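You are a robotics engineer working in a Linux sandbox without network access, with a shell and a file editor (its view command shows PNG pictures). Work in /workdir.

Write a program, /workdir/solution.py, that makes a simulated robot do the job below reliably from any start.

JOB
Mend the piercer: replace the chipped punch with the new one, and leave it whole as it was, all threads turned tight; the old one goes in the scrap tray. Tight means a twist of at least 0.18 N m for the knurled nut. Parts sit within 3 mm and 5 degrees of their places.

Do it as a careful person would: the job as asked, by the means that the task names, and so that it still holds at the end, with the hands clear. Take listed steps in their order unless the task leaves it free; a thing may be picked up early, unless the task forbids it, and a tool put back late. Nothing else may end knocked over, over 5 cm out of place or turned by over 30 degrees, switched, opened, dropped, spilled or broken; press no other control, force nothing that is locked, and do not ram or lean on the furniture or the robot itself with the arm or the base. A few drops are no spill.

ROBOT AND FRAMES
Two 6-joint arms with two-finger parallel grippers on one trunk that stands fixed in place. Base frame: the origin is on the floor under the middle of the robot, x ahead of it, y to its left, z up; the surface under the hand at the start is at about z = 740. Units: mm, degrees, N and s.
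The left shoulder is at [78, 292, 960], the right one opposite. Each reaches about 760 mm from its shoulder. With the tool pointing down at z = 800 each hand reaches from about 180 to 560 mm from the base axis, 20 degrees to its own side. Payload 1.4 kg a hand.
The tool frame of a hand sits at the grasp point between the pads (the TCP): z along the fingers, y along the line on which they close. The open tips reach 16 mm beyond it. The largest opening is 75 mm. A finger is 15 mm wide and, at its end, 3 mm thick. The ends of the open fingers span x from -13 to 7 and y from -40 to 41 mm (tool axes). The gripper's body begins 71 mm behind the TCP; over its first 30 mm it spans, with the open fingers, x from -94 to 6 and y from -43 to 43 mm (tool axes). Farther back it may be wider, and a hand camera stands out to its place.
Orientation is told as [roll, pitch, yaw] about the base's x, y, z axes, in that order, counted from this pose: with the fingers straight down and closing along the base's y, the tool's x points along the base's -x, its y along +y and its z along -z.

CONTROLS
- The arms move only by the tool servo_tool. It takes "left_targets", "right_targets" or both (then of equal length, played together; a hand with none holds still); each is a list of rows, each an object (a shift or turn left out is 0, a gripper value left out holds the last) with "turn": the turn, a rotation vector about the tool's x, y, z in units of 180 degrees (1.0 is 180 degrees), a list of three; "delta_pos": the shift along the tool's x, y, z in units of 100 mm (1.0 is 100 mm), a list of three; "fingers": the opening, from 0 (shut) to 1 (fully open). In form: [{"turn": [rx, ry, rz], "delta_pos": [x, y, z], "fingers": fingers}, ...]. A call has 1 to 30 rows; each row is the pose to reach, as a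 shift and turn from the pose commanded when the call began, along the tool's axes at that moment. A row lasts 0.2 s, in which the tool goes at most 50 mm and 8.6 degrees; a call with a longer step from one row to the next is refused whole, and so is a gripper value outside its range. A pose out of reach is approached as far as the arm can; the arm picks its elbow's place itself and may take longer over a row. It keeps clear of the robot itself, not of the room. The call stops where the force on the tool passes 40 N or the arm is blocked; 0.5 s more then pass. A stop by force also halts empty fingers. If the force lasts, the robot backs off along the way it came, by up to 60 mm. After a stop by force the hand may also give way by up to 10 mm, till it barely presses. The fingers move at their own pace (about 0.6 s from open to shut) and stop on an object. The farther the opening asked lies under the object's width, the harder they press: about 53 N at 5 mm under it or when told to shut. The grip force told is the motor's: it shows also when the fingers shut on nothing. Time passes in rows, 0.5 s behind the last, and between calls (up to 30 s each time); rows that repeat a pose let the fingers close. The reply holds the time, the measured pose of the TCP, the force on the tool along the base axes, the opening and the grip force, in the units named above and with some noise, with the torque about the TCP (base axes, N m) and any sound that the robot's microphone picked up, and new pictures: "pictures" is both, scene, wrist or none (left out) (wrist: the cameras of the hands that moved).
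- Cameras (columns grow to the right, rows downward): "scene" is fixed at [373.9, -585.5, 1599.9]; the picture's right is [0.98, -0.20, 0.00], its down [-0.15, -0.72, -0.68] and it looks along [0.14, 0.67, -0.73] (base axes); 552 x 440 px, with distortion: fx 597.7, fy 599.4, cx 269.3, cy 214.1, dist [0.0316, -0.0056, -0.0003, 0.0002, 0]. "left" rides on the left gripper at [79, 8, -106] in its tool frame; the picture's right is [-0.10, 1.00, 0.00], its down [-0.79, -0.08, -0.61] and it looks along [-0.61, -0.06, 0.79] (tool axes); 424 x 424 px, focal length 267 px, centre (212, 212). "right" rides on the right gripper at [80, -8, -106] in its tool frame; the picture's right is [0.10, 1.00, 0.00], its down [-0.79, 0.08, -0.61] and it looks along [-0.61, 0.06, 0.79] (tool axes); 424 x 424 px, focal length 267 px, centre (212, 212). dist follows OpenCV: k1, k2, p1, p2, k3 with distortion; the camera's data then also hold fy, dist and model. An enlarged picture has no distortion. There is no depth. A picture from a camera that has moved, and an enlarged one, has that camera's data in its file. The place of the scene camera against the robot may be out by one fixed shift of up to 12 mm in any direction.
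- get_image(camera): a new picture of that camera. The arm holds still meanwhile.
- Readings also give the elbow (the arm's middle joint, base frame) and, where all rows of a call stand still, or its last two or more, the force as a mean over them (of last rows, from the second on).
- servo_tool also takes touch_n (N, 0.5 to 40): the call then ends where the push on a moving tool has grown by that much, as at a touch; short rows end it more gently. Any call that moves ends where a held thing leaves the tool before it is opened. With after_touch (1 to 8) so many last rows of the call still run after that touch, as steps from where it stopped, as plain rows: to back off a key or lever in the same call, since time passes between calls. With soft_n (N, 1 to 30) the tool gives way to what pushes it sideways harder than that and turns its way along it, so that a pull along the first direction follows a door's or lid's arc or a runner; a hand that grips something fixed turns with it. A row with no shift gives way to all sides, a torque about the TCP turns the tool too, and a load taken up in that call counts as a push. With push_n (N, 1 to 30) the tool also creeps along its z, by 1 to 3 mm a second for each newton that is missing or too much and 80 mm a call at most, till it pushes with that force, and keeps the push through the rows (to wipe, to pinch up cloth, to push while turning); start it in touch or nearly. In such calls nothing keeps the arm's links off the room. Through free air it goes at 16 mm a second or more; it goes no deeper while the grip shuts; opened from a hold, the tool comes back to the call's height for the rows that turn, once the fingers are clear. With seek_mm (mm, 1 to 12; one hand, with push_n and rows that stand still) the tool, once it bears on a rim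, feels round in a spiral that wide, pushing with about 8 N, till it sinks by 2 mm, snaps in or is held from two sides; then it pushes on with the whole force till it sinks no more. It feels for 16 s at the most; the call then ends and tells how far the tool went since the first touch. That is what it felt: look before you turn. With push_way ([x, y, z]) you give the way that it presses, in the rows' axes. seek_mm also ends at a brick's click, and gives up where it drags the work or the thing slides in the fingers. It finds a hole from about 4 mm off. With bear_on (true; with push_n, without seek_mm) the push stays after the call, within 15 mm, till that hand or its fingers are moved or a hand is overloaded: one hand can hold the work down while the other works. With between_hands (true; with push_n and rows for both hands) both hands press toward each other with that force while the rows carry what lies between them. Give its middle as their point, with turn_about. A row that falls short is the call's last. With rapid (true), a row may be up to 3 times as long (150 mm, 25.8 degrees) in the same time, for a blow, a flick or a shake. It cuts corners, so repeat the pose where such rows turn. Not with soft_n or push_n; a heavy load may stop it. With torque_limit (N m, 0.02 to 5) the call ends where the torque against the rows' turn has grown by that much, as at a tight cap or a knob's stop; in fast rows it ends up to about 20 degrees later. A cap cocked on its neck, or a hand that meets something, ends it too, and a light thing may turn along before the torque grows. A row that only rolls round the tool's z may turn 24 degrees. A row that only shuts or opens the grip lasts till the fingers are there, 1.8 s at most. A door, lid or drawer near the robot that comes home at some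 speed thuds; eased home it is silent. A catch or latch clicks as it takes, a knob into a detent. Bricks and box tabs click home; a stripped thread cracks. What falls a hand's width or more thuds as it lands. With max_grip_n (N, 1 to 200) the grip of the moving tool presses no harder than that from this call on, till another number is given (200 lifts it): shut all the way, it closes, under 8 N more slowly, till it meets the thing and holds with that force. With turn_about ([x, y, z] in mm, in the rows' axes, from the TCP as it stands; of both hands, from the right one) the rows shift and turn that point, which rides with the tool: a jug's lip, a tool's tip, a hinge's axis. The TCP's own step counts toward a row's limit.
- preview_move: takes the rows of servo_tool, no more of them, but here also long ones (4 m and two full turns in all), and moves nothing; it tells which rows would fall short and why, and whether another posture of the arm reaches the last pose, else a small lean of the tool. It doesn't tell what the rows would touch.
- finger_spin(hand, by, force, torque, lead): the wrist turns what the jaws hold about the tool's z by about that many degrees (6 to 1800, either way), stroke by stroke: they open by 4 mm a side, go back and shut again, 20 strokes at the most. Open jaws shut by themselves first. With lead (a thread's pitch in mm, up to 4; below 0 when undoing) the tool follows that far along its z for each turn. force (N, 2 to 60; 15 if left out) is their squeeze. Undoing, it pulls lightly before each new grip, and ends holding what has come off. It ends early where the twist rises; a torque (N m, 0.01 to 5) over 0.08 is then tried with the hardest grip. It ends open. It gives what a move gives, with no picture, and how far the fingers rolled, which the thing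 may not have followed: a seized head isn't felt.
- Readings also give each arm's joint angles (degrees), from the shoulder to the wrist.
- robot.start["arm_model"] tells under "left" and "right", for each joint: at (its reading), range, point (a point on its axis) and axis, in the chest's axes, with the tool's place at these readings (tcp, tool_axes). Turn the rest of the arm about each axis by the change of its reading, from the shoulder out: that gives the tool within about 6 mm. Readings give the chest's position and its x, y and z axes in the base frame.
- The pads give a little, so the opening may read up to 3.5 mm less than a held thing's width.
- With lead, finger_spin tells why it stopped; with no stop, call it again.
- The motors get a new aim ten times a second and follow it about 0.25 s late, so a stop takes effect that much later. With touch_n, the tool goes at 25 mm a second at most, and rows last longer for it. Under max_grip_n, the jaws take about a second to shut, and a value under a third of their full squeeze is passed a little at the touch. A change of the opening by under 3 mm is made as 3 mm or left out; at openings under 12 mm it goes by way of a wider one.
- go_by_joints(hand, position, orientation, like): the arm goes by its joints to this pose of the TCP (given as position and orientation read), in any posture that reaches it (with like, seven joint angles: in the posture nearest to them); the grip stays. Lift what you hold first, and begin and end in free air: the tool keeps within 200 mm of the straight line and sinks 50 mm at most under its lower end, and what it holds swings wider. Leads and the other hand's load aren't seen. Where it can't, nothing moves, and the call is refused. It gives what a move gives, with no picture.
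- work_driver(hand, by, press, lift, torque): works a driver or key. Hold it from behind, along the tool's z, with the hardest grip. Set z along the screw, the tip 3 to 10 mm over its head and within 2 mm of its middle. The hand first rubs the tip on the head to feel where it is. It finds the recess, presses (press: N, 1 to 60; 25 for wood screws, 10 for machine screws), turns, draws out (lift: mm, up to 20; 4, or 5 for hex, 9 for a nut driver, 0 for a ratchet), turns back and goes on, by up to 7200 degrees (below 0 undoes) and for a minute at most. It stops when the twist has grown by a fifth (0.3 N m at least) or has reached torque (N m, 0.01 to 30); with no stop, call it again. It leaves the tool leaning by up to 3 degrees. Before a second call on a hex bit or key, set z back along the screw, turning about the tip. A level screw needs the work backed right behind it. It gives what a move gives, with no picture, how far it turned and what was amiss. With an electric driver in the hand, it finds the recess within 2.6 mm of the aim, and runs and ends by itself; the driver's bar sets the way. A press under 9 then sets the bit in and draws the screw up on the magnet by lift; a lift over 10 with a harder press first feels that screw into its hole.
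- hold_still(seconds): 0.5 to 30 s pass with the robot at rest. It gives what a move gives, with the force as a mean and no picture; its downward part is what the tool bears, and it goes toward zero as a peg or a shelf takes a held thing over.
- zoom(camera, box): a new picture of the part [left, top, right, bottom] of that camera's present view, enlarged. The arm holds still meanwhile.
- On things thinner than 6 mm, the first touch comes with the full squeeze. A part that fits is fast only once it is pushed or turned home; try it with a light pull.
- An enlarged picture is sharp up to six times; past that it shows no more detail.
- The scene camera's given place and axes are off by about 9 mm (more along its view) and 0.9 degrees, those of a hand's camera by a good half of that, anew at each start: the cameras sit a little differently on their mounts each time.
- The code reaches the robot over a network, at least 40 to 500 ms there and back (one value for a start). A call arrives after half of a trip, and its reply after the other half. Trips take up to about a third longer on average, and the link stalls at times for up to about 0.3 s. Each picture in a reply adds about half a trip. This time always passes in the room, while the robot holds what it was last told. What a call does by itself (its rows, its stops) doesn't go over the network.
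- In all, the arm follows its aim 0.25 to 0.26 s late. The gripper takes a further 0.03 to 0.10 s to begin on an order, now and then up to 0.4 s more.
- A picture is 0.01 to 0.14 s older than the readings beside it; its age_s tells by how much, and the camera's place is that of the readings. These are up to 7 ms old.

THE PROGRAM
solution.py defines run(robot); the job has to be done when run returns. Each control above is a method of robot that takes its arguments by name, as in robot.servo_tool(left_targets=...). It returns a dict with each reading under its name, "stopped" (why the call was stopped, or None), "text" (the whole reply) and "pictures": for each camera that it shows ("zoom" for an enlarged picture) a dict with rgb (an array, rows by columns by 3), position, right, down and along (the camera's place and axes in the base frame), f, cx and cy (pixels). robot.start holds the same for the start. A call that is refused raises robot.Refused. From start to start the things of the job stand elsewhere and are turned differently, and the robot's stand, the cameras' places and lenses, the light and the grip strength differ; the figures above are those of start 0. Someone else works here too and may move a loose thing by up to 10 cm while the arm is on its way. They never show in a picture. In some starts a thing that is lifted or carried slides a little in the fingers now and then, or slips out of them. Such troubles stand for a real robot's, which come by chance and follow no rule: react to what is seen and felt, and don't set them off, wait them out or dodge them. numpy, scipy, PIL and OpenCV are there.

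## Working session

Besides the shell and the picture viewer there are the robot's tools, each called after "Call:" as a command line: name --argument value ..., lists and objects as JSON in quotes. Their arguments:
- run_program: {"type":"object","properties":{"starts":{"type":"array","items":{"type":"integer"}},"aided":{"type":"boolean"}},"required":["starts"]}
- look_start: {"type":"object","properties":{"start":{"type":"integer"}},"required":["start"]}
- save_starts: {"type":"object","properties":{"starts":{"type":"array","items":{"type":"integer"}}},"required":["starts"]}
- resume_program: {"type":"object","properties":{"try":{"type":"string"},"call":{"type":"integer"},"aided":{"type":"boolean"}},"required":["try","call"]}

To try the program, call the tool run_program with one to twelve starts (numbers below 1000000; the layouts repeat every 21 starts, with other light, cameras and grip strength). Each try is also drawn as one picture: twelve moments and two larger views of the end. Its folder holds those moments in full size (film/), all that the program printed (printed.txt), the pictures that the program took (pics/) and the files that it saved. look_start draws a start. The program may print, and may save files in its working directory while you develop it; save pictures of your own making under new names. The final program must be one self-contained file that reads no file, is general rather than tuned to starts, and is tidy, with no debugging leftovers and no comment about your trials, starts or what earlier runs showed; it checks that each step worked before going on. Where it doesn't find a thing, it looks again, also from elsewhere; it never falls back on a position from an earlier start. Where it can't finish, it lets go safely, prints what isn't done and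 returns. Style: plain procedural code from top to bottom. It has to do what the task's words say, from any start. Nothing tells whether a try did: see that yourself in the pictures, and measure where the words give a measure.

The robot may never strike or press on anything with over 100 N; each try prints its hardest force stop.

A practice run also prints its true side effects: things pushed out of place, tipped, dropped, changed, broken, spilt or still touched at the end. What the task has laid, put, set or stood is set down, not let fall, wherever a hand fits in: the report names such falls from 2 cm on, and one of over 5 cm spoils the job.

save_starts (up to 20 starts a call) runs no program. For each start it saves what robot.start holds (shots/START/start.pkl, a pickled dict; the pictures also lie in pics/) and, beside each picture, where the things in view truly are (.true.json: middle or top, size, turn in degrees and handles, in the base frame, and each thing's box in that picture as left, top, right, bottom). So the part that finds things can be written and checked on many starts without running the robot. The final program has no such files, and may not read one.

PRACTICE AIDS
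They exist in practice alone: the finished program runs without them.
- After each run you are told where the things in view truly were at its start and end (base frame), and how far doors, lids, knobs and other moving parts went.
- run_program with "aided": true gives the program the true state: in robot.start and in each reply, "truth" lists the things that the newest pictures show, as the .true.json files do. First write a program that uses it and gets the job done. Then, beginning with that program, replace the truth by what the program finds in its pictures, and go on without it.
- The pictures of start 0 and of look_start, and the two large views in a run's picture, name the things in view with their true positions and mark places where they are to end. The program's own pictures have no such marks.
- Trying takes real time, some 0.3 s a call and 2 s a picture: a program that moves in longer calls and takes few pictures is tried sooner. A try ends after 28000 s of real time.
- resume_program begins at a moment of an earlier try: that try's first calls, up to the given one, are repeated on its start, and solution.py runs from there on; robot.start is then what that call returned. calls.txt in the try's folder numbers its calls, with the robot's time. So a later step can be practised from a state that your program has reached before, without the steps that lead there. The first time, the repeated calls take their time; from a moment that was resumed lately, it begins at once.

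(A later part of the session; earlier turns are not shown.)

```bash
cd /workdir && cat src/10_head.py src/20_shapes.py src/30_sight.py
```

```text
"""Mends the piercer: nuts off, plate off, punch changed, plate on, nuts on and tight.

Lengths are in mm. Poses are 4 x 4 matrices. Unless a name says otherwise they are in the bench frame: its origin
lies on the board under the middle of the punch holder, y runs along the holder and z points up.
"""
import cv2
import numpy as np
from scipy.spatial import ConvexHull, cKDTree
from scipy.spatial.transform import Rotation

HANDS = ('left', 'right')
FINGERS_DOWN = np.diag([-1.0, 1.0, -1.0])
UP = np.array([0.0, 0.0, 1.0])

WOOD, PAINT, STEEL, BRASS = (122, 88, 62), (195, 142, 22), (142, 139, 128), (160, 120, 38)
BLACK, RUST, RED, PINE = (42, 41, 40), (120, 66, 44), (170, 50, 38), (190, 145, 90)

SEEN = 0.45
SPARE = 16.0

now = {}


# ---------------------------------------------------------------- poses

def turn(vector):
    return cv2.Rodrigues(np.array(vector, float))[0]


def turn_vector(axes):
    return Rotation.from_matrix(axes).as_rotvec()


def frame(position=(0, 0, 0), axes=None):
    pose = np.eye(4)
    pose[:3, 3] = position
    if axes is not None:
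        pose[:3, :3] = axes
    return pose


def upright(x, y, z=0.0, yaw=0.0):
    return frame((x, y, z), turn(UP * np.radians(yaw)))


def inverse(pose):
    return frame(-pose[:3, :3].T @ pose[:3, 3], pose[:3, :3].T)


def carry(pose, points):
    return np.asarray(points, float) @ pose[:3, :3].T + pose[:3, 3]


def nudge(pose, step):
    """Shifts and turns a pose along its own axes."""
    return pose @ frame(step[:3], turn(step[3:]))


def gap(pose, other):
    """The step that nudges pose to other."""
    between = inverse(pose) @ other
    return np.r_[between[:3, 3], turn_vector(between[:3, :3])]


def outer_gap(pose, other):
    """The shift and turn from pose to other, along the axes that both are told in."""
    return np.r_[other[:3, 3] - pose[:3, 3], turn_vector(other[:3, :3] @ pose[:3, :3].T)]


def raised(pose, height):
    return frame(UP * height) @ pose


def unit(vectors):
    return vectors / np.maximum(np.linalg.norm(vectors, axis=-1, keepdims=True), 1e-9)


def yaw_of(pose):
    return np.degrees(np.arctan2(-pose[0, 1], pose[1, 1]))


def lean_of(pose):
    return np.degrees(np.arccos(np.clip(pose[2, 2], -1, 1)))


def spread(*sizes):
    """A covariance from three sizes in mm and three in degrees."""
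    return np.diag(np.r_[sizes[:3], np.radians(sizes[3:])] ** 2)


def firm(*sizes):
    return np.linalg.inv(spread(*sizes))


# ---------------------------------------------------------------- shapes of the parts and of the hand

def line(start, end, step):
    """Points along a straight edge, each with the edge's direction."""
    start, end = np.array(start, float), np.array(end, float)
    count = max(1, int(np.linalg.norm(end - start) / step + 0.37))
    share = (np.arange(count)[:, None] + 0.5) / count
    return np.c_[start + share * (end - start), np.tile(unit(end - start), (count, 1))]


def ring(y, z, radius, step):
    count = max(10, int(2 * np.pi * radius / step + 0.37))
    angle = np.arange(count) * 2 * np.pi / count
    cos, sin = np.cos(angle), np.sin(angle)
    return np.c_[radius * cos, y + radius * sin, z + 0 * cos, -sin, cos, 0 * cos]


def hull(corners, colour, edges=(), holes=()):
    planes = np.unique(np.round(ConvexHull(corners).equations, 7), axis=0)
    return dict(planes=planes, colour=colour, holes=holes, edges=np.vstack([np.zeros((0, 6)), *edges]))


def slab(width, length, bottom, top, colour, corner=0.5, holes=(), at=(0, 0)):
    """A plate with cut corners and with round holes, given as (y, radius), on its middle line."""
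    x, y = width / 2, length / 2
    rim = [(x, corner - y), (x, y - corner), (x - corner, y), (corner - x, y)]
    rim = [np.add(at, np.multiply(side, spot)) for side in (1, -1) for spot in rim]
    edges = [line((*a, z), (*b, z), 4.0 if np.hypot(*(a - b)) > 85 else 2.0)
             for a, b in zip(rim, rim[1:] + rim[:1]) for z in (bottom, top) if np.hypot(*(a - b)) > 3]
    return hull([(*spot, z) for spot in rim for z in (bottom, top)], colour, edges, holes)


def lathe(profile, colour, rims, y=0.0, step=2.0):
    """A turned shape from (radius, z) pairs; rims picks the pairs that show as edges."""
    edges = [ring(y, profile[k][1], profile[k][0], step) for k in rims]
    return dict(profile=profile, colour=colour, y=y, step=step, edges=np.vstack([np.zeros((0, 6)), *edges]))


def finger_tips(opening):
    solids = []
    for side in (-1, 1):
        corners = np.array([(6, 0, 16), (-6.7, 0, 16), (-41.4, 1.35, -25), (6, 1.35, -25),
                            (6, 2.7, 16), (-6.7, 2.7, 16), (-41.4, 3.5, -25), (6, 10, -25)])
        corners[:, 1] = side * (corners[:, 1] + opening / 2)
        edges = [line(corners[0], corners[1], 1.0), line(corners[1], corners[2], 2.0), line(corners[0], corners[4], 0.45),
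                 line(corners[4], (corners[4] + corners[7]) / 2, 1.0)]
        solids.append(hull(corners, BLACK, edges))
    return solids


def gripper(opening):
    """The gripper, a little oversize, for what it hides or may touch."""
    tip = [(6.5, -0.3, 17), (-7.5, -0.3, 17), (6.5, 3.5, 17), (-7.5, 3.5, 17), (6.5, 10, -15), (6.5, -0.3, -71), (-84, -0.3, -71)]
    root = [(6.5, 0, -3), (6.5, 7, -3), (-23, 0, -3), (6.5, 0, -71), (6.5, 48, -71), (-84, 0, -71), (-84, 48, -71)]
    solids = [hull([(x, side * (y + opening / 2), z) for x, y, z in part], BLACK) for side in (-1, 1) for part in (tip, root)]
    return solids + [hull([(x, y, z) for x in (-94, 9) for y in (-60, 60) for z in (-62, -100)], BLACK)]


HAND_CAMERA = slab(110, 50, -135, -98, BLACK, at=(55, 0))

STUDS, POCKETS = (-84.0, 84.0), (-36.0, 0.0, 36.0)
POCKET_FLOOR, BLOCK_TOP, PLATE_TOP, THREAD_TOP, STUD_TOP, PUNCH_TOP = 12.0, 20.0, 30.0, 37.5, 47.0, 68.0

HOLDER = ([slab(80.1, 210.2, 0, 11.1, PAINT), slab(71, 199.2, 11.1, BLOCK_TOP, STEEL, 2, [(y, 12.8) for y in POCKETS])]
          + [lathe([(12.8, 12), (12.8, BLOCK_TOP)], STEEL, [1], y) for y in POCKETS]
          + [lathe([(3.95, BLOCK_TOP), (3.95, 45), (2.5, STUD_TOP), (0, STUD_TOP)], STEEL, [0], y) for y in STUDS]
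          + [lathe([(12, 12), (12, 19.5), (8.8, 19.5), (8.8, 49.6), (2, 55.2), (2, 67.8), (0, 67.8)], BLACK, [1, 3, 5], y) for y in (-36, 36)])
PLATE_HOLES = [(y, 9.7) for y in POCKETS] + [(y, 4.9) for y in STUDS]
PLATE = [slab(43.6, 196.2, 0, 10, STEEL, 3, PLATE_HOLES)] + [lathe([(radius, 0), (radius, 10)], STEEL, [1], y) for y, radius in PLATE_HOLES]
NUT = [lathe([(4.3, 0), (8, 0), (8, 4.8), (12.67, 4.8), (12.67, 15), (4.3, 15), (4.3, 0)], BRASS, [1, 3, 4, 5], step=1.2)]
NEW_PUNCH = [lathe([(0, 0), (12, 0), (12, 7.5), (8.8, 7.5), (8.8, 44), (7.5, 50), (7.5, 56), (0, 56)], STEEL, [1, 2, 6], step=1.5)]
OLD_PUNCH = [lathe([(0, 0), (12, 0), (12, 7.5), (8.7, 7.5), (8.7, 44), (7.3, 51), (0, 51)], RUST, [1, 2], step=1.5)]
TRAY = ([slab(90, 120, 0, 4, RED)] + [slab(5, 122, 0, 25, RED, at=(x, 0)) for x in (-47.5, 47.5)]
        + [slab(92, 5, 0, 25, RED, at=(0, y)) for y in (-62.5, 62.5)])
STAND = [slab(44, 44, 0, 12, PINE, holes=[(0, 13)]), slab(40, 40, 0, 4, PINE), lathe([(13, 4), (13, 12)], PINE, [1])]


# ---------------------------------------------------------------- fitting shapes to the edges in a picture

def outline(solids, eye):
    """All edge points of the solids, with the sides of the turned ones as the eye sees them."""
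    found = [solid['edges'] for solid in solids]
    for solid in solids:
        profile = solid.get('profile', [])
        for (r0, z0), (r1, z1) in zip(profile, profile[1:]):
            if z1 - z0 < 2.5:
                continue
            x, y = eye[0], eye[1] - solid['y']
            grazing = (r0 + (r1 - r0) / (z1 - z0) * (eye[2] - z0)) / np.hypot(x, y)
            if abs(grazing) < 1:
                for angle in np.arctan2(y, x) + np.array([-1, 1]) * np.arccos(grazing):
                    cos, sin = np.cos(angle), np.sin(angle)
                    found.append(line((r0 * cos, solid['y'] + r0 * sin, z0), (r1 * cos, solid['y'] + r1 * sin, z1), solid['step']))
    return np.vstack(found)


def surface_hits(solid, eye, rays):
    """For each surface of a solid: how far each ray goes to it, and how level it is there."""
    if 'planes' in solid:
        normals, offsets = solid['planes'][:, :3], solid['planes'][:, 3]
        slope = rays @ normals.T
        far = -(normals @ eye + offsets) / np.where(np.abs(slope) < 1e-9, 1e-9, slope)
        entry = np.where(slope <= -1e-9, far, -np.inf)
        depth = entry.max(1)
        hit = (depth > 0) & (depth < np.where(slope > -1e-9, far, np.inf).min(1))
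        spot = eye + np.where(hit, depth, 0)[:, None] * rays
        for y, radius in solid['holes']:
            hit &= np.hypot(spot[:, 0], spot[:, 1] - y) > radius
        return [(np.where(hit, depth, np.inf), np.abs(normals[entry.argmax(1), 2]))]
    eye, hits = eye - (0, solid['y'], 0), []
    for (r0, z0), (r1, z1) in zip(solid['profile'], solid['profile'][1:]):
        if z0 == z1:
            depth = (z0 - eye[2]) / (rays[:, 2] + 1e-12)
            radius = np.hypot(*(eye[:2] + depth[:, None] * rays[:, :2]).T)
            hits.append((np.where((depth > 0) & ((radius - r0) * (radius - r1) <= 0), depth, np.inf), 1.0))
            continue
        taper = (r1 - r0) / (z1 - z0)
        base, grow = r0 + taper * (eye[2] - z0), taper * rays[:, 2]
        a = (rays[:, :2] ** 2).sum(1) - grow ** 2 + 1e-12
        b = rays[:, :2] @ eye[:2] - base * grow
        square = b * b - a * (eye[:2] @ eye[:2] - base * base)
        for sign in (-1, 1):
            depth = (sign * np.sqrt(np.abs(square)) - b) / a
            z = eye[2] + depth * rays[:, 2]
            hit = (square > 0) & (depth > 0) & ((z - z0) * (z - z1) <= 0)
            hits.append((np.where(hit, depth, np.inf), abs(taper) / np.hypot(1, taper)))
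    return hits


def cast(things, rays):
    """What each ray meets first among things, given as (solids, pose in the camera): depth, colour and index."""
    nearest, which = np.full(len(rays), np.inf), np.full(len(rays), -1)
    colour = np.tile(np.array(WOOD, float), (len(rays), 1))
    for index, (solids, pose) in enumerate(things):
        eye, local = inverse(pose)[:3, 3], rays @ pose[:3, :3]
        for solid in solids:
            for depth, level in surface_hits(solid, eye, local):
                nearer = depth < nearest
                if nearer.any():
                    nearest[nearer], which[nearer] = depth[nearer], index
                    colour[nearer] = np.broadcast_to(0.6 + 0.4 * level, depth.shape)[nearer, None] * solid['colour']
    return nearest, colour, which


def project(picture, points):
    return points[..., :2] / np.maximum(points[..., 2:], 1.0) * picture['f'] + (picture['cx'] - 0.5, picture['cy'] - 0.5)


def rays_through(picture, pixels):
    return np.c_[(pixels - (picture['cx'] - 0.5, picture['cy'] - 0.5)) / picture['f'], np.ones(len(pixels))]


def in_picture(picture, points, border=4):
    pixels, size = project(picture, points), np.array(picture['rgb'].shape[1::-1])
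    return (points[..., 2] > 30) & (pixels > border).all(-1) & (pixels < size - 1 - border).all(-1)


def sample(image, pixels):
    flat = pixels.reshape(len(pixels), -1, 2).astype(np.float32)
    return cv2.remap(image, flat, None, cv2.INTER_LINEAR, borderMode=cv2.BORDER_REPLICATE).reshape(*pixels.shape[:-1], -1)


def smooth(picture, blur):
    return cv2.GaussianBlur(picture['rgb'].astype(np.float32), (0, 0), blur)


def visible_edges(picture, things, others):
    """The edge points of things that should show: their places in the camera, normals and changes of colour."""
    points, ahead = [], []
    for solids, pose in things:
        samples = outline(solids, inverse(pose)[:3, 3])
        points.append(carry(pose, samples[:, :3]))
        ahead.append(carry(pose, samples[:, :3] + 0.1 * samples[:, 3:]))
    points, ahead = np.vstack(points), np.vstack(ahead)
    inside = in_picture(picture, points)
    points, pixels = points[inside], project(picture, points[inside])
    along = unit(project(picture, ahead[inside]) - pixels)
    normal = np.c_[-along[:, 1], along[:, 0]]
    side = np.clip(0.4 * picture['f'] / points[:, 2:], 0.6, 3) * normal
    depth, colour, _ = cast(things + others, rays_through(picture, np.vstack([pixels - side, pixels, pixels + side])))
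    depth, colour = np.split(depth, 3), np.split(colour, 3)
    contrast = colour[2] - colour[0]
    shows = (depth[1] > points[:, 2] - 1.0) & (np.linalg.norm(contrast, axis=1) > 12)
    return points[shows], normal[shows], unit(contrast[shows])


def response(change, contrast):
    """How strong a change of colour is, counted only as far as it is the expected one."""
    agree = np.maximum((change * contrast).sum(-1), 0)
    return agree * (agree / (np.linalg.norm(change, axis=-1) + 1e-6)) ** 2


def nearby_edges(image, pixels, normal, contrast, reach):
    """The three best edges along each normal: their offsets in pixels and their weights."""
    offsets = np.arange(-reach - 1, reach + 1.01, 0.5)
    across = pixels[:, None] + offsets[:, None] * normal[:, None]
    along = np.c_[normal[:, 1], -normal[:, 0]][:, None]
    profile = np.mean([sample(image, across + step * along) for step in (-1.2, 0, 1.2)], 0)
    strength = response(profile[:, 2:] - profile[:, :-2], contrast[:, None])
    before, middle, after = strength[:, :-2], strength[:, 1:-1], strength[:, 2:]
    peak = np.where((middle > before) & (middle >= after), middle, 0)
    place = offsets[2:-2] + np.where(peak > 0, 0.25 * (before - after) / np.minimum(before + after - 2 * middle, -1e-6), 0)
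    best = np.argsort(-peak, axis=1)[:, :3]
    peak = np.take_along_axis(peak, best, 1)
    return np.take_along_axis(place, best, 1), peak ** 2 / (peak ** 2 + 25)


def placed(group, pose):
    return [(solids, pose @ within) for solids, within in group]


def likely_shifts(picture, group, pose, others, reach, count):
    """The pose, moved across the picture by up to reach mm to where its edges match best."""
    points, normal, contrast = visible_edges(picture, placed(group, pose), others)
    if len(points) < 10:
        return [pose]
    scale = picture['f'] / points[:, 2].mean()
    stride = max(1.5, reach * scale / 14)
    steps = np.arange(-reach * scale, reach * scale + 0.1, stride)
    grid = project(picture, points)[:, None, None] + np.stack(np.meshgrid(steps, steps), -1)
    image, side = smooth(picture, stride), stride * normal[:, None, None]
    strength = response(sample(image, grid + side) - sample(image, grid - side), contrast[:, None, None])
    score = (strength / (strength + 10)).mean(0).astype(np.float32)
    rows, columns = np.nonzero(score >= cv2.dilate(score, np.ones((3, 3))))
    best = np.argsort(-score[rows, columns])[:count]
    return [frame((steps[columns[k]] / scale, steps[rows[k]] / scale, 0)) @ pose for k in best]


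def snap(picture, group, pose, others, prior, firmness, widths):
    """Draws a pose onto the picture's edges, within ever narrower widths in pixels."""
    image = smooth(picture, 0.7)
    for width in widths:
        points, normal, contrast = visible_edges(picture, placed(group, pose), others)
        if len(points) < 12:
            return dict(pose=pose, score=0.0, count=0, information=np.zeros((6, 6)))
        offset, strength = nearby_edges(image, project(picture, points), normal, contrast, 2.5 * width + 1)
        by_shift = np.c_[normal, -(normal * points[:, :2]).sum(1) / points[:, 2]] * (picture['f'] / points[:, 2:]) @ pose[:3, :3]
        slope = np.c_[by_shift, np.cross(carry(inverse(pose), points), by_shift)]
        step = np.zeros(6)
        for _ in range(4):
            match = strength * np.exp(-0.5 * ((offset - (slope @ step)[:, None]) / width) ** 2)
            weight = match / (match.sum(1, keepdims=True) + 0.15) / (2 * width) ** 2
            information = slope.T @ (slope * weight.sum(1)[:, None])
            step = np.linalg.solve(information + firmness, slope.T @ (weight * offset).sum(1) - firmness @ gap(prior, pose))
        pose = nudge(pose, step)
    return dict(pose=pose, score=match.max(1).mean(), count=len(points), information=information)


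def fit(picture, group, guess, others, firmness, reach=0.0, tries=2):
    """Fits a rigid group, given as (solids, pose within the group), near a guess of its pose in the camera.

    The score tells what share of its edges was found.
    """
    starts = likely_shifts(picture, group, guess, others, reach, tries) if reach else [guess]
    fits = [snap(picture, group, start, others, guess, firmness, (6, 4, 2.5, 1.5, 1.0)) for start in starts]
    return snap(picture, group, max(fits, key=lambda found: found['score'])['pose'], others, guess, firmness, (1.0, 1.0))
```

```bash
cd /workdir && cat src/40_arm.py src/50_look.py
```

```text
# ---------------------------------------------------------------- the arms

JOINTS = [0, 1, 3, 4, 5, 6]
RUN_UP = np.radians([0.5, 1.2, 0.8, -0.8, 0.8, 0.8])


def read_pose(hand):
    reading = now['reading']
    axes = Rotation.from_euler('xyz', reading[hand + '_orientation'], degrees=True).as_matrix() @ FINGERS_DOWN
    return frame(reading[hand + '_position'], axes)


def opening(hand):
    return now['reading'][hand + '_gripper_width']


def set_up_arm(hand, start):
    model, chest = start['arm_model'][hand], np.array(start['chest position'])
    now[hand] = dict(
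        name=hand, at=np.radians(model['at'])[JOINTS], limits=np.radians(model['range'])[JOINTS],
        points=np.array(model['point'])[JOINTS] + chest, axes=unit(np.array(model['axis'])[JOINTS]),
        tool=frame(model['tcp'] + chest, turn(turn_vector(np.transpose(model['tool_axes'])))),
        errors=np.zeros(6), play=np.zeros(6), way=np.zeros(6), held=None,
        lag=np.radians([[-0.35, -1.4, -0.35, -0.35, -0.45, -0.45], [0.35, 0.9, 0.25, 0.35, 0.45, 0.45]]))
    now[hand]['aim'] = read_pose(hand)


def forward(hand, joints):
    """The tool's pose in the base frame at these joint angles, and its change with each of them."""
    arm, moved = now[hand], np.eye(4)
    points, axes = np.empty((6, 3)), np.empty((6, 3))
    for k, (point, axis) in enumerate(zip(arm['points'], arm['axes'])):
        points[k], axes[k] = carry(moved, point), moved[:3, :3] @ axis
        swing = turn(axis * (joints[k] - arm['at'][k]))
        moved = moved @ frame(point - swing @ point, swing)
    pose = moved @ arm['tool']
    return pose, np.vstack([np.cross(axes, pose[:3, 3] - points).T, axes.T])


def backward(hand, pose, joints):
    """The joint angles nearest to those given that put the tool at a pose of the base frame, and what is missed."""
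    weights, joints = np.array([1, 1, 1, 200, 200, 200]), joints.copy()
    for _ in range(40):
        reached, slopes = forward(hand, joints)
        missed, slopes = outer_gap(reached, pose) * weights, slopes * weights[:, None]
        if np.abs(missed).max() < 0.01:
            break
        step = np.linalg.solve(slopes.T @ slopes + 20 * np.eye(6), slopes.T @ missed)
        joints += step * min(1, 0.35 / np.abs(step).max())
        joints[2] = max(joints[2], np.radians(16))
    return joints, np.abs(missed).max()


def read_joints(hand):
    return backward(hand, read_pose(hand), np.radians(now['reading'][hand + '_joint angles'])[JOINTS])[0]


def tool_pose(hand):
    """Where the tool truly is: the reading, corrected by what the hand's camera has seen of the holder."""
    arm = now[hand]
    return inverse(arm['bench']) @ forward(hand, read_joints(hand) + arm['errors'] + arm['play'])[0]


def joints_for(hand, pose, near):
    """The joint readings at which the tool truly has this pose, and what is missed."""
    arm = now[hand]
    off = arm['errors'] + arm['play']
    joints, missed = backward(hand, arm['bench'] @ pose, near + off)
    return joints - off, missed


def learn_arm(hand, seen, doubt):
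    """Takes in a sighting of the tool's true pose, with its covariance along the bench's axes.

    It refines the joints' lasting errors and the bench's place before this arm; the rest is put down to play.
    """
    arm, joints = now[hand], read_joints(hand)
    bench_axes = np.kron(np.eye(2), arm['bench'][:3, :3])
    looseness = np.diag(np.radians([0.25, 0.25, 0.35, 0.35, 0.25, 0.25]) ** 2)
    doubt = bench_axes @ doubt @ bench_axes.T
    pose, slopes = forward(hand, joints + arm['errors'])
    by_bench = np.zeros((6, 4))
    by_bench[:3, :3], by_bench[:, 3] = np.eye(3), np.r_[np.cross(UP, pose[:3, 3] - arm['bench'][:3, 3]), UP]
    by_all, noise = np.c_[slopes, -by_bench], slopes @ looseness @ slopes.T + doubt
    gain = arm['doubt'] @ by_all.T @ np.linalg.inv(by_all @ arm['doubt'] @ by_all.T + noise + spread(0.5, 0.5, 0.5, 0.2, 0.2, 0.2))
    change = gain @ outer_gap(pose, arm['bench'] @ seen)
    arm['doubt'] = arm['doubt'] - gain @ by_all @ arm['doubt']
    arm['errors'] = arm['errors'] + change[:6]
    arm['bench'] = nudge(frame(change[6:9]) @ arm['bench'], np.r_[0, 0, 0, UP * change[9]])
    pose, slopes = forward(hand, joints + arm['errors'])
    arm['play'] = looseness @ slopes.T @ np.linalg.solve(noise, outer_gap(pose, arm['bench'] @ seen))


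def between(start, end, stride, angle):
    """Even steps from start to end, of at most stride mm and angle degrees."""
    step = gap(start, end)
    count = int(np.ceil(max(1, np.linalg.norm(step[:3]) / stride, np.degrees(np.linalg.norm(step[3:])) / angle)))
    return [nudge(start, step * k / count) for k in range(1, count + 1)]


def send(hand, aims, width=None, **options):
    """Plays aims, poses of the base frame, one a row; says whether they were played to the end."""
    arm = now[hand]
    aims = [pose for start, end in zip([arm['aim']] + aims, aims) for pose in between(start, end, 48, 8.4)]
    fingers = {} if width is None else {'fingers': float(np.clip(width / 75, 0, 1))}
    for first in range(0, len(aims), 30):
        part = aims[first:first + 30]
        steps = [gap(arm['aim'], pose) for pose in part]
        rows = [{'delta_pos': (step[:3] / 100).tolist(), 'turn': (step[3:] / np.pi).tolist(), **fingers} for step in steps]
        now['reading'] = now['robot'].servo_tool(**{hand + '_targets': rows}, **options)
        arm['aim'] = part[-1]
        if now['reading']['stopped']:
            arm['aim'], arm['way'] = read_pose(hand), np.zeros(6)
            return False
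    return True


def follow(hand, poses, width=None, rest=1, free=True, **options):
    """Leads the tool through true poses, one a row, aiming each joint ahead by the lag that its friction causes.

    A free move touches nothing, so it also teaches those lags.
    """
    arm = now[hand]
    joints = turning = first = read_joints(hand)
    aims, way = [], arm['way']
    for pose in poses:
        joints = joints_for(hand, pose, joints)[0]
        moving = np.abs(joints - turning) > np.radians(0.15)
        way, turning = np.where(moving, np.sign(joints - turning), way), np.where(moving, joints, turning)
        lag = arm['lag'][0] + (arm['lag'][1] - arm['lag'][0]) * (way + 1) / 2
        aims.append(forward(hand, joints + lag)[0])
    arm['way'] = way
    done = send(hand, aims + aims[-1:] * rest, width, **options)
    if done and free:
        short = np.clip(joints - read_joints(hand), -0.006, 0.006) * (np.abs(joints - first) > np.radians(1.5))
        arm['lag'] += 0.25 * short * np.array([way < 0, way > 0])
    return done


def move(hand, *poses, stride=30.0, **options):
    """Goes through true poses in straight lines, and eases off toward the last."""
    stops = [tool_pose(hand), *poses]
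    path = [pose for start, end in zip(stops, stops[1:]) for pose in between(start, end, stride, 7)]
    ease = gap(path[-1], ([stops[0]] + path)[-2])
    if np.linalg.norm(ease[:3]) > 6 or np.linalg.norm(ease[3:]) > np.radians(3):
        path[-1:] = [nudge(path[-1], ease * share) for share in (0.5, 0.25, 0.08, 0)]
    return follow(hand, path, **options)


def set_fingers(hand, width, **options):
    return send(hand, [now[hand]['aim']], width, **options)


def hand_pose(point, yaw, tilt):
    """The tool pose that has the middle of the fingertips at a point, facing yaw and leaning forward by tilt."""
    axes = turn(UP * np.radians(yaw)) @ turn((0, -np.radians(tilt), 0)) @ FINGERS_DOWN
    return frame(np.asarray(point, float) - axes @ (0, 0, 16), axes)


def heading(hand, point):
    """The yaw that faces from the hand's shoulder to a point."""
    arm = now[hand]
    x, y, _ = np.asarray(point, float) - carry(inverse(arm['bench']), arm['points'][0])
    return np.degrees(np.arctan2(y, x))


def slack(hand, pose):
    """By how many degrees the joint that is nearest to its end stays off it at a pose; negative if out of reach."""
    arm = now[hand]
    side = np.sign(arm['axes'][0][2])
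    facing = heading(hand, pose[:3, 3])
    near = np.radians([side * facing, 50, 65, 50, 90, side * ((facing - yaw_of(pose) + 180) % 360 - 180)])
    joints, missed = joints_for(hand, pose, near)
    if missed > 0.5:
        return -missed
    return min(np.degrees(joints - arm['limits'][:, 0]).min(), np.degrees(arm['limits'][:, 1] - joints).min(), (np.degrees(joints[2]) - 18) / 2)


# ---------------------------------------------------------------- looking

def camera_in_tool(hand, picture):
    """The camera's given pose in the tool frame, from a picture that came with the present reading."""
    axes = turn(turn_vector(np.c_[picture['right'], picture['down'], picture['along']]))
    return inverse(read_pose(hand)) @ frame(picture['position'], axes)


def take_picture(hand, points=None):
    """A picture of the hand's camera; with points of the tool frame, enlarged to show just them."""
    arm, robot = now[hand], now['robot']
    now['reading'] = robot.hold_still(seconds=0.5)
    if points is None:
        return robot.get_image(camera=hand)['pictures'][hand]
    pixels = project(arm['lens'], carry(inverse(arm['camera']), points))
    size = np.array(arm['lens']['rgb'].shape[1::-1])
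    half = np.clip(np.ptp(pixels, axis=0).max() / 2, size.min() / 4, size.min() / 2)
    middle = np.clip((pixels.min(0) + pixels.max(0)) / 2, half, size - half)
    return robot.zoom(camera=hand, box=[int(edge) for edge in np.r_[middle - half, middle + half]])['pictures']['zoom']


def find_fingertips(hand):
    """Finds how the camera truly sits on the hand, from the open fingertips in its picture."""
    arm = now[hand]
    picture = take_picture(hand, [(x, y, z) for x, z in ((20, 25), (-40, -10)) for y in (-56, 56)])
    tips, given = [(finger_tips(opening(hand)), np.eye(4))], inverse(arm['camera'])
    fits = [fit(picture, tips, frame((0, 0, depth)) @ given, [], firm(6, 6, 6, 0.03, 0.03, 0.03), 12) for depth in (-10, 0, 10)]
    best = max(fits, key=lambda found: found['score'])
    if best['score'] > 0.55:
        arm['camera'] = inverse(best['pose'])
    return best['score'] > 0.55


def things_at(places, leave_out=None):
    return [(thing['solids'], thing['pose']) for thing in now['things'].values() if thing['place'] in places and thing is not leave_out]


def standing(leave_out=None):
    """All that is known to stand on the bench, as (solids, pose)."""
    return [(HOLDER, np.eye(4))] + things_at(('holder', 'board'), leave_out)


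def edge_points(things):
    return np.vstack([carry(pose, outline(solids, np.array([-400.0, 0, 200]))[:, :3]) for solids, pose in things])


def in_front(hand, leave_out=None):
    """The gripper and what it holds, in the camera's frame."""
    tool, held = inverse(now[hand]['camera']), now[hand]['held']
    return [(gripper(opening(hand)), tool)] + ([(held['solids'], tool @ held['grip'])] if held and held is not leave_out else [])


def bench_in_camera(hand):
    return inverse(tool_pose(hand) @ now[hand]['camera'])


def sight_holder(hand, picture, doubt=6.0):
    """Corrects the hand's pose by the holder as a picture shows it; doubt is how far off the pose may be."""
    firmness, view = firm(2 * doubt, 2 * doubt, 2 * doubt, doubt / 4, doubt / 4, doubt / 4), bench_in_camera(hand)
    group, others = [(HOLDER, np.eye(4))] + things_at(['holder']), in_front(hand) + placed(things_at(['board']), view)
    found = fit(picture, group, view, others, firmness, 1.5 * doubt, 2 if doubt < 10 else 5)
    if found['score'] < 0.45 or found['count'] < 120:
        return False
    seen = inverse(now[hand]['camera'] @ found['pose'])
    lever = np.eye(6)
    lever[:3, 3:] = np.cross(np.eye(3), seen[:3, 3]).T
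    learn_arm(hand, seen, lever @ np.linalg.inv(found['information'] + firmness) @ lever.T)
    return True


def look(hand, doubt=6.0):
    picture = take_picture(hand)
    now[hand]['sighted'] = sight_holder(hand, picture, doubt)
    return picture


def sight(hand, picture, thing, guess, firmness, reach=0.0):
    """The pose of a thing near a guess, as a picture shows it, and the score of that."""
    view = bench_in_camera(hand)
    others = in_front(hand, thing) + placed(standing(thing), view)
    found = fit(picture, [(thing['solids'], np.eye(4))], view @ guess, others, firmness, reach)
    return inverse(view) @ found['pose'], found['score'] * min(1, found['count'] / 40)


def sight_grip(hand):
    """Finds how the held thing sits in the fingers, and says whether it was seen there."""
    thing = now[hand]['held']
    middle = edge_points([(thing['solids'], thing['grip'])])
    picture = take_picture(hand, np.vstack([middle - 6, middle + 6]))
    pose, score = sight(hand, picture, thing, tool_pose(hand) @ thing['grip'], firm(5, 2, 5, 1, 4, 1), 6)
    if score > SEEN:
        thing['grip'] = inverse(tool_pose(hand)) @ pose
    return score > SEEN


def likeness(picture, colour):
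    """How much each pixel's hue is like that of a colour, from 0 to 1."""
    shares = smooth(picture, 0.8) + 6
    shares = shares / shares.sum(2, keepdims=True) - np.divide(colour, sum(colour))
    return np.exp(-0.5 * (shares ** 2).sum(2) / 0.07 ** 2).astype(np.float32)


def mean_at(picture, image, points):
    return (sample(image, project(picture, points))[..., 0] * in_picture(picture, points)).mean(1)


def search_holder(hand, picture):
    """Searches a wide view for the holder's yellow rim round its grey top, and puts the bench frame there."""
    arm = now[hand]
    base = inverse(arm['bench'] @ tool_pose(hand) @ arm['camera'])
    rim = [(x, y, 8) for x in (-39, 39) for y in range(-100, 101, 10)] + [(x, y, 8) for x in range(-30, 31, 10) for y in (-103, 103)]
    top = [(x, y, 25) for x in (-18, 18) for y in range(-70, 71, 14)]
    yellow = cv2.GaussianBlur(cv2.dilate(likeness(picture, PAINT), np.ones((7, 7))), (0, 0), 2)
    grey = cv2.GaussianBlur(likeness(picture, STEEL), (0, 0), 2)
    spots = np.array([(x, y, arm['bench'][2, 3]) for x in range(380, 680, 5) for y in range(-300, 300, 5)], float)
    tries = []
    for yaw in range(-45, 46, 3):
        score = np.prod([mean_at(picture, image, carry(base, spots[:, None] + carry(upright(0, 0, 0, yaw), points)))
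                         for image, points in ((yellow, rim), (grey, top))], 0)
        tries.append((score.max(), yaw, spots[score.argmax()]))
    _, yaw, spot = max(tries, key=lambda tried: tried[0])
    arm['bench'] = upright(*spot, yaw)
    return sight_holder(hand, picture, 16)


def search(hand, picture, thing):
    """Searches a wide view for a loose thing, first by its colour and then by its edges; says whether it is there."""
    view, size = bench_in_camera(hand), picture['rgb'].shape[1::-1]
    pixels = np.stack(np.meshgrid(*[np.arange(1.5, length, 4) for length in size]), -1)
    known = cast(in_front(hand) + placed(standing(thing), view), rays_through(picture, pixels.reshape(-1, 2)))[2] >= 0
    known = cv2.resize(cv2.dilate(known.reshape(pixels.shape[:2]).astype(np.float32), np.ones((3, 3))), size)
    points = edge_points([(thing['solids'], np.eye(4))])
    points = 0.75 * points[::len(points) // 30] + 0.25 * points.mean(0)
    match = likeness(picture, thing['solids'][0]['colour']) ** 2
    match = (cv2.GaussianBlur(match, (0, 0), 1.5) - cv2.GaussianBlur(match, (0, 0), 0.5 * np.ptp(points, axis=0).max())) * (1 - known)
    spots = np.array([(x, y, 0) for x in range(-200, 170, 5) for y in range(-330, 331, 5)], float)
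    scores = np.array([mean_at(picture, match, carry(view, spots[:, None] + carry(stance, points))) for stance in thing['stances']])
    found = []
    while len(found) < 4 and scores.max() > 0.08:
        stance, spot = np.unravel_index(scores.argmax(), scores.shape)
        scores[:, np.linalg.norm(spots - spots[spot], axis=1) < 25] = 0
        found.append(sight(hand, picture, thing, frame(spots[spot]) @ thing['stances'][stance], firm(10, 10, 2, 0.5, 0.5, 10), 8))
    pose, score = max(found, key=lambda tried: tried[1], default=(None, 0))
    if score > SEEN:
        thing.update(place='board', pose=pose)
    return score > SEEN
```

```bash
cd /workdir && cat src/60_reach.py src/70_handle.py src/80_nuts.py src/90_run.py
```

```text
# ---------------------------------------------------------------- getting about

class Stuck(Exception):
    pass


def side_of(hand):
    return 1 if hand == 'left' else -1


def tips(pose):
    return carry(pose, (0, 0, 16))


def aloft(hand, pose):
    """The pose, raised till the fingers and their load pass over everything."""
    held = now[hand]['held']
    lowest = min(tips(pose)[2], edge_points([(held['solids'], pose @ held['grip'])])[:, 2].min() if held else np.inf)
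    return raised(pose, max(0.0, PUNCH_TOP + 17 - lowest))


def rise(hand):
    """Lifts the hand straight up till it is clear of everything."""
    here = tool_pose(hand)
    goal = aloft(hand, here)
    return goal[2, 3] - here[2, 3] < 8 or move(hand, goal, stride=10, free=False)


def park(hand):
    if not now[hand]['parked']:
        rise(hand)
        move(hand, hand_pose((-190, 330 * side_of(hand), 215), -10 * side_of(hand), 0), stride=40)
    now[hand]['parked'] = True


def travel(hand, pose, width=None):
    """Brings the hand to a place above a pose, with the other hand out of the way."""
    park(HANDS[hand == 'left'])
    now[hand]['parked'] = False
    return rise(hand) and move(hand, aloft(hand, pose), width=width)


def clearance(pose, width, points):
    """How near the gripper and its camera come to points."""
    points = carry(inverse(pose), points[points[:, 2] > tips(pose)[2] - 3])
    return min((points @ solid['planes'][:, :3].T + solid['planes'][:, 3]).max(1).min(initial=99)
               for solid in gripper(width) + [HAND_CAMERA])


def ease(hand, pose, width, points):
    """How easily the hand takes a pose: 1 is with room to spare for joints and fingers, below 0 not at all."""
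    return min(1.0, slack(hand, pose) / 10, slack(hand, raised(pose, 50)) / 6, (clearance(pose, width, points) - 1) / 6)


def easiest(hand, thing, pose, grip):
    """How easily a hand holds a thing at a pose, and that pose turned the best way that the thing's symmetry allows."""
    points, facing = edge_points(standing(thing)), heading(hand, pose[:3, 3])
    turns = [pose @ upright(0, 0, 0, yaw) for yaw in thing['turns']]
    aside = [abs((yaw_of(turned @ inverse(grip)) - facing + 180) % 360 - 180) for turned in turns]
    best, chosen = -np.inf, pose
    for k in np.argsort(aside):
        if aside[k] < 115 and best < 1 - aside[k] / 400:
            value = ease(hand, turns[k] @ inverse(grip), thing['width'] + SPARE, points) - aside[k] / 400
            best, chosen = (value, turns[k]) if value > best else (best, chosen)
    return best, chosen


def grip_of(thing, tilt):
    """The pose of a thing in the tool frame, when the hand takes it leaning by tilt."""
    return inverse(hand_pose((0, 0, thing['depth'] + 6 * np.sin(np.radians(tilt))), thing['across'], tilt))


def plan_move(thing, target):
    """The best way to take a thing to a target: its ease, the hand, the grip, and the thing's pose as that grip meets it."""
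    best = (-np.inf, None, None, None)
    for tilt in range(10, 41, 5):
        for hand in HANDS:
            grip = grip_of(thing, tilt)
            here, start = easiest(hand, thing, thing['pose'], grip)
            if here - tilt / 80 > best[0]:
                value = min(here, easiest(hand, thing, target, grip)[0]) - tilt / 80
                best = (value, hand, grip, start) if value > best[0] else best
    return best


def free_spot(thing, x, y):
    """An upright pose for a thing on the near strip of the board, close to x, y and well clear of all else."""
    others, own = cKDTree(edge_points(standing(thing))[:, :2]), edge_points([(thing['solids'], np.eye(4))])[::3, :2]
    spots = [(a, b) for a in range(-135, -70, 10) for b in range(-220, 221, 10) if abs(b) + own[:, 1].max() < 250]
    return upright(*min(spots, key=lambda spot: np.hypot(spot[0] - x, spot[1] - y) - 20 * min(35, others.query(own + spot)[0].min())))


# ---------------------------------------------------------------- finding, taking and putting

def survey(hand):
    """Finds the hand's camera on the hand and the holder on the bench, from one place after another."""
    arm, side = now[hand], side_of(hand)
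    for x, y, z in ((-110, 90, 200), (-150, 180, 230), (-130, 0, 230), (-60, 120, 170)):
        travel(hand, hand_pose((x, y * side, z), -15 * side, 4), 75)
        arm['calibrated'] = arm['calibrated'] or find_fingertips(hand)
        if arm['calibrated'] and search_holder(hand, take_picture(hand)):
            return
    raise Stuck('the %s hand does not see the punch holder' % hand)


def review(hand, picture):
    """Searches a picture for all the loose things."""
    for thing in now['things'].values():
        if thing['place'] in ('board', None):
            search(hand, picture, thing)


def locate(thing):
    """Looks for a thing whose place is not known, from one place after another, and first where it is most likely."""
    views = [(x, y) for x in (-15, -130) for y in (-180, -60, 60, 180)]
    for x, y in sorted(views, key=lambda view: np.linalg.norm(thing['pose'][:2, 3] - view - (30, 0))):
        if thing['place']:
            break
        hand = min(HANDS, key=lambda hand: abs(heading(hand, (x, y, 0))) + 360 * bool(now[hand]['held']))
        travel(hand, hand_pose((x, y, 170), -10 * side_of(hand), 0), 75)
        review(hand, look(hand, 10))
    if not thing['place']:
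        raise Stuck('the %s is not to be found' % thing['name'])


def confirm(hand, thing, reach):
    """Looks whether a thing stands where it should, and corrects its pose."""
    pose, score = sight(hand, look(hand, reach), thing, thing['pose'], firm(8, 8, 2, 1, 1, 8 * (len(thing['turns']) == 2) + 0.1), reach)
    if score > SEEN:
        thing['pose'] = pose
    return score > SEEN


def hand_at(hand, thing, grip, height=0.0):
    return raised(level(thing['pose']) @ inverse(grip), height)


def level(pose):
    return upright(*pose[:3, 3], yaw_of(pose))


def holding(hand):
    """Whether the fingers still have their thing; if not, its place is no longer known."""
    thing = now[hand]['held']
    if thing and opening(hand) < thing['width'] - 5:
        thing.update(place=None, pose=level(tool_pose(hand) @ thing['grip']))
        now[hand]['held'] = None
    return bool(now[hand]['held'])


def shut_on(hand, thing, force):
    """Shuts the fingers on a thing that stands between them, and says whether they have it."""
    pose = inverse(tool_pose(hand)) @ thing['pose']
    set_fingers(hand, 0, max_grip_n=force)
    if not -4 < opening(hand) - thing['width'] < 2:
        set_fingers(hand, thing['width'] + SPARE)
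        return False
    pose = inverse(tool_pose(hand)) @ thing['pose']
    pose[1, 3] = 0
    thing['grip'], thing['place'], now[hand]['held'] = pose, 'hand', thing
    return True


def let_go(hand, place):
    thing = now[hand]['held']
    thing.update(place=place, pose=tool_pose(hand) @ thing['grip'])
    now[hand]['held'] = None
    set_fingers(hand, thing['width'] + SPARE)


def reach_for(hand, thing, grip):
    """Brings the open fingers round a thing, looking on the way; says whether the thing is there."""
    travel(hand, hand_at(hand, thing, grip), thing['width'] + SPARE)
    for reach, height in ((12, thing['height'] - thing['depth'] + 4), (6, 0), (4, 0), (4, 0), (4, 0)):
        if not confirm(hand, thing, reach):
            return False
        goal = hand_at(hand, thing, grip, height)
        off = gap(goal, tool_pose(hand))
        if height == 0 and np.linalg.norm(off[:3]) < 2.5:
            break
        move(hand, goal, stride=8)
    return True


def take(hand, thing, grip):
    if not reach_for(hand, thing, grip):
        thing['place'] = None
        return False
    return shut_on(hand, thing, 200)


def load_off(hand, target):
    """How far the held thing is from a target."""
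    return (tool_pose(hand) @ now[hand]['held']['grip'])[:3, 3] - target[:3, 3]


def lower(hand, target, step, **options):
    """Lowers the held thing straight down onto a target, and a little beyond."""
    goal = target @ inverse(now[hand]['held']['grip'])
    return follow(hand, [raised(goal, z) for z in np.arange(load_off(hand, target)[2] - step, -4 - step, -step)], free=False, **options)


def put(hand, thing, target, rim):
    """Sets the held thing down at a target; rim is how high above that it meets what it fits into."""
    target = easiest(hand, thing, target, thing['grip'])[1]
    travel(hand, target @ inverse(thing['grip']))
    if not holding(hand):
        return False
    look(hand, 12)
    sight_grip(hand)
    for _ in range(5):
        move(hand, raised(target, rim + 16) @ inverse(thing['grip']), raised(target, rim + 6) @ inverse(thing['grip']), stride=5)
        look(hand)
        sight_grip(hand)
        dbg('hover', load_off(hand, target))
        if np.hypot(*load_off(hand, target)[:2]) < (1.3 if rim else 6):
            break
    snapshot('hover')
    lower(hand, target, 2.0)
    dbg('lowered', load_off(hand, target), now['reading'][hand + '_force'])
    look(hand)
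    sight_grip(hand)
    dbg('lowered', load_off(hand, target))
    if load_off(hand, target)[2] > 2.5:
        raise Stuck('not down')
    let_go(hand, 'holder' if rim else 'board')
    thing['pose'] = upright(*thing['pose'][:2, 3], target[2, 3], yaw_of(thing['pose']))
    rise(hand)
    return confirm(hand, thing, 6)


def bring(thing, target, rim=0.0):
    hand = next((hand for hand in HANDS if now[hand]['held'] is thing), None)
    if not hand:
        locate(thing)
        value, hand, grip, thing['pose'] = plan_move(thing, target)
        dbg('plan', thing['name'], value, hand, lean_of(grip @ frame(axes=FINGERS_DOWN)), yaw_of(thing['pose']))
        if not take(hand, thing, grip):
            raise Stuck('take')
        dbg('took', opening(hand), thing['grip'][:3, 3])
        snapshot('took')
    if not put(hand, thing, target, rim):
        raise Stuck('put')
    snapshot('put ' + thing['name'])


# ---------------------------------------------------------------- the nuts

def plan_strokes(nut):
    """The hand, its tilt and the ends of its swing for turning a nut on its stud."""
    points, best = edge_points(standing(nut)), (-np.inf,)
    for tilt in range(5, 36, 5):
        for hand in HANDS:
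            facing, ends = heading(hand, nut['pose'][:3, 3]), []
            for way in (-1, 1):
                swing = 0
                while swing < 90 and ease(hand, upright(*nut['pose'][:3, 3], facing + way * (swing + 10)) @ inverse(grip_of(nut, tilt)),
                                          nut['width'] + SPARE, points) > 0.7:
                    swing += 10
                ends.append(facing + way * swing)
            best = max(best, (ends[1] - ends[0] - 3 * tilt, hand, tilt, *ends))
    return best[1:]


def swing(hand, nut, grip, start, end, sink=0.0, **options):
    """Turns the hand round a nut's stud from one yaw to another."""
    yaws = np.linspace(start, end, 1 + int(np.ceil(abs(end - start) / 7.5)))[1:]
    return follow(hand, [upright(0, nut['stud'], nut['pose'][2, 3] - sink, yaw) @ inverse(grip) for yaw in yaws], **options)


def gauge(hand, nut):
    """Measures how high a nut sits on its stud; says whether it is there."""
    guess = upright(0, nut['stud'], nut['pose'][2, 3], yaw_of(nut['pose']))
    pose, score = sight(hand, look(hand, 4), nut, guess, firm(0.2, 0.2, 5, 0.5, 0.5, 0.1))
    nut['pose'] = raised(guess, pose[2, 3] - guess[2, 3]) if score > SEEN else guess
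    dbg('gauge', nut['pose'][2, 3], gap(nut['pose'] @ inverse(nut['grip']), tool_pose(hand))[:3])
    return score > SEEN


def unscrew(nut):
    """Turns a nut off its thread and lifts it from the stud."""
    hand, tilt, low, high = plan_strokes(nut)
    dbg('strokes', hand, tilt, low, high)
    grip = nut['grip'] = grip_of(nut, tilt)
    nut['pose'] = upright(*nut['pose'][:3, 3], low)
    reach_for(hand, nut, grip)
    for _ in range(40):
        if not gauge(hand, nut):
            raise Stuck('nut gone')
        set_fingers(hand, 0, max_grip_n=40)
        swing(hand, nut, grip, low, high, free=False)
        if nut['pose'][2, 3] > THREAD_TOP - 0.5:
            pose = upright(0, nut['stud'], THREAD_TOP, high)
            start = tool_pose(hand)
            move(hand, raised(pose @ inverse(grip), 14), stride=3, free=False)
            dbg('pulled', tool_pose(hand)[2, 3] - start[2, 3])
            if tool_pose(hand)[2, 3] - start[2, 3] > 7:
                nut['grip'] = inverse(start) @ pose
                nut['place'], now[hand]['held'] = 'hand', nut
                return
            move(hand, pose @ inverse(grip), stride=5, free=False)
        set_fingers(hand, nut['width'] + SPARE)
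        swing(hand, nut, grip, high, low)
    raise Stuck('the %s does not come off' % nut['name'])


def twist(hand):
    return now['reading'][hand + '_wrist_torque'][2]


def screw_on(nut):
    """Runs a nut down its stud and tightens it."""
    hand, tilt, low, high = plan_strokes(nut)
    dbg('strokes', hand, tilt, low, high)
    grip = nut['grip'] = grip_of(nut, tilt)
    nut['pose'] = upright(*nut['pose'][:3, 3], high)
    reach_for(hand, nut, grip)
    for _ in range(40):
        if not gauge(hand, nut):
            raise Stuck('nut gone')
        if nut['pose'][2, 3] > PLATE_TOP + 0.35:
            set_fingers(hand, 0, max_grip_n=25)
            swing(hand, nut, grip, high, low, 1.0, free=False)
            dbg('twist', twist(hand))
        else:
            set_fingers(hand, 0, max_grip_n=200)
            for yaw in np.arange(high, low + 5, -6):
                swing(hand, nut, grip, yaw, yaw - 6, free=False, rest=2)
                dbg('twist', twist(hand))
                if twist(hand) > 0.38:
                    set_fingers(hand, nut['width'] + SPARE)
                    gauge(hand, nut)
                    return
        set_fingers(hand, nut['width'] + SPARE)
        swing(hand, nut, grip, low, high)
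    raise Stuck('the %s does not go tight' % nut['name'])


# ---------------------------------------------------------------- the job

def add_thing(name, solids, place, pose, **traits):
    height = edge_points([(solids, np.eye(4))])[:, 2].max()
    now['things'][name] = {'name': name, 'solids': solids, 'place': place, 'pose': pose, 'height': height, 'across': 0,
                           'turns': range(0, 360, 15), 'stances': [np.eye(4)], **traits}
    return now['things'][name]


def flat(span, step):
    return [upright(0, 0, 0, yaw) for yaw in np.arange(-span / 2, span / 2, step)]


def get_ready(robot):
    now.update(robot=robot, reading=robot.start, things={})
    add_thing('tray', TRAY, None, upright(0, 200), stances=flat(180, 12))
    add_thing('stand', STAND, None, upright(0, -200), stances=flat(90, 15))
    add_thing('new punch', NEW_PUNCH, None, upright(0, -200), width=17.6, depth=20)
    add_thing('chipped punch', OLD_PUNCH, 'holder', upright(0, 0, POCKET_FLOOR), width=17.6, depth=20)
    add_thing('plate', PLATE, 'holder', upright(0, 0, BLOCK_TOP), width=44, depth=1.5, across=90, turns=(0, 180), stances=flat(180, 5))
    for side, y in zip(('right', 'left'), STUDS):
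        add_thing(side + ' nut', NUT, 'holder', upright(0, y, PLATE_TOP), width=26, depth=4.0, stud=y)
    for hand in HANDS:
        set_up_arm(hand, robot.start)
        lens = robot.start['pictures'][hand]
        now[hand].update(lens=lens, camera=camera_in_tool(hand, lens), calibrated=False, parked=False, bench=upright(500, 0, 752),
                         doubt=np.diag(np.r_[np.radians([1.5, 3, 3, 4, 2, 2]), 40, 40, 6, np.radians(10)] ** 2))
    for hand in HANDS:
        park(hand)
    for hand, name in (('right', 'new punch'), ('left', 'tray')):
        survey(hand)
        locate(now['things'][name])
```

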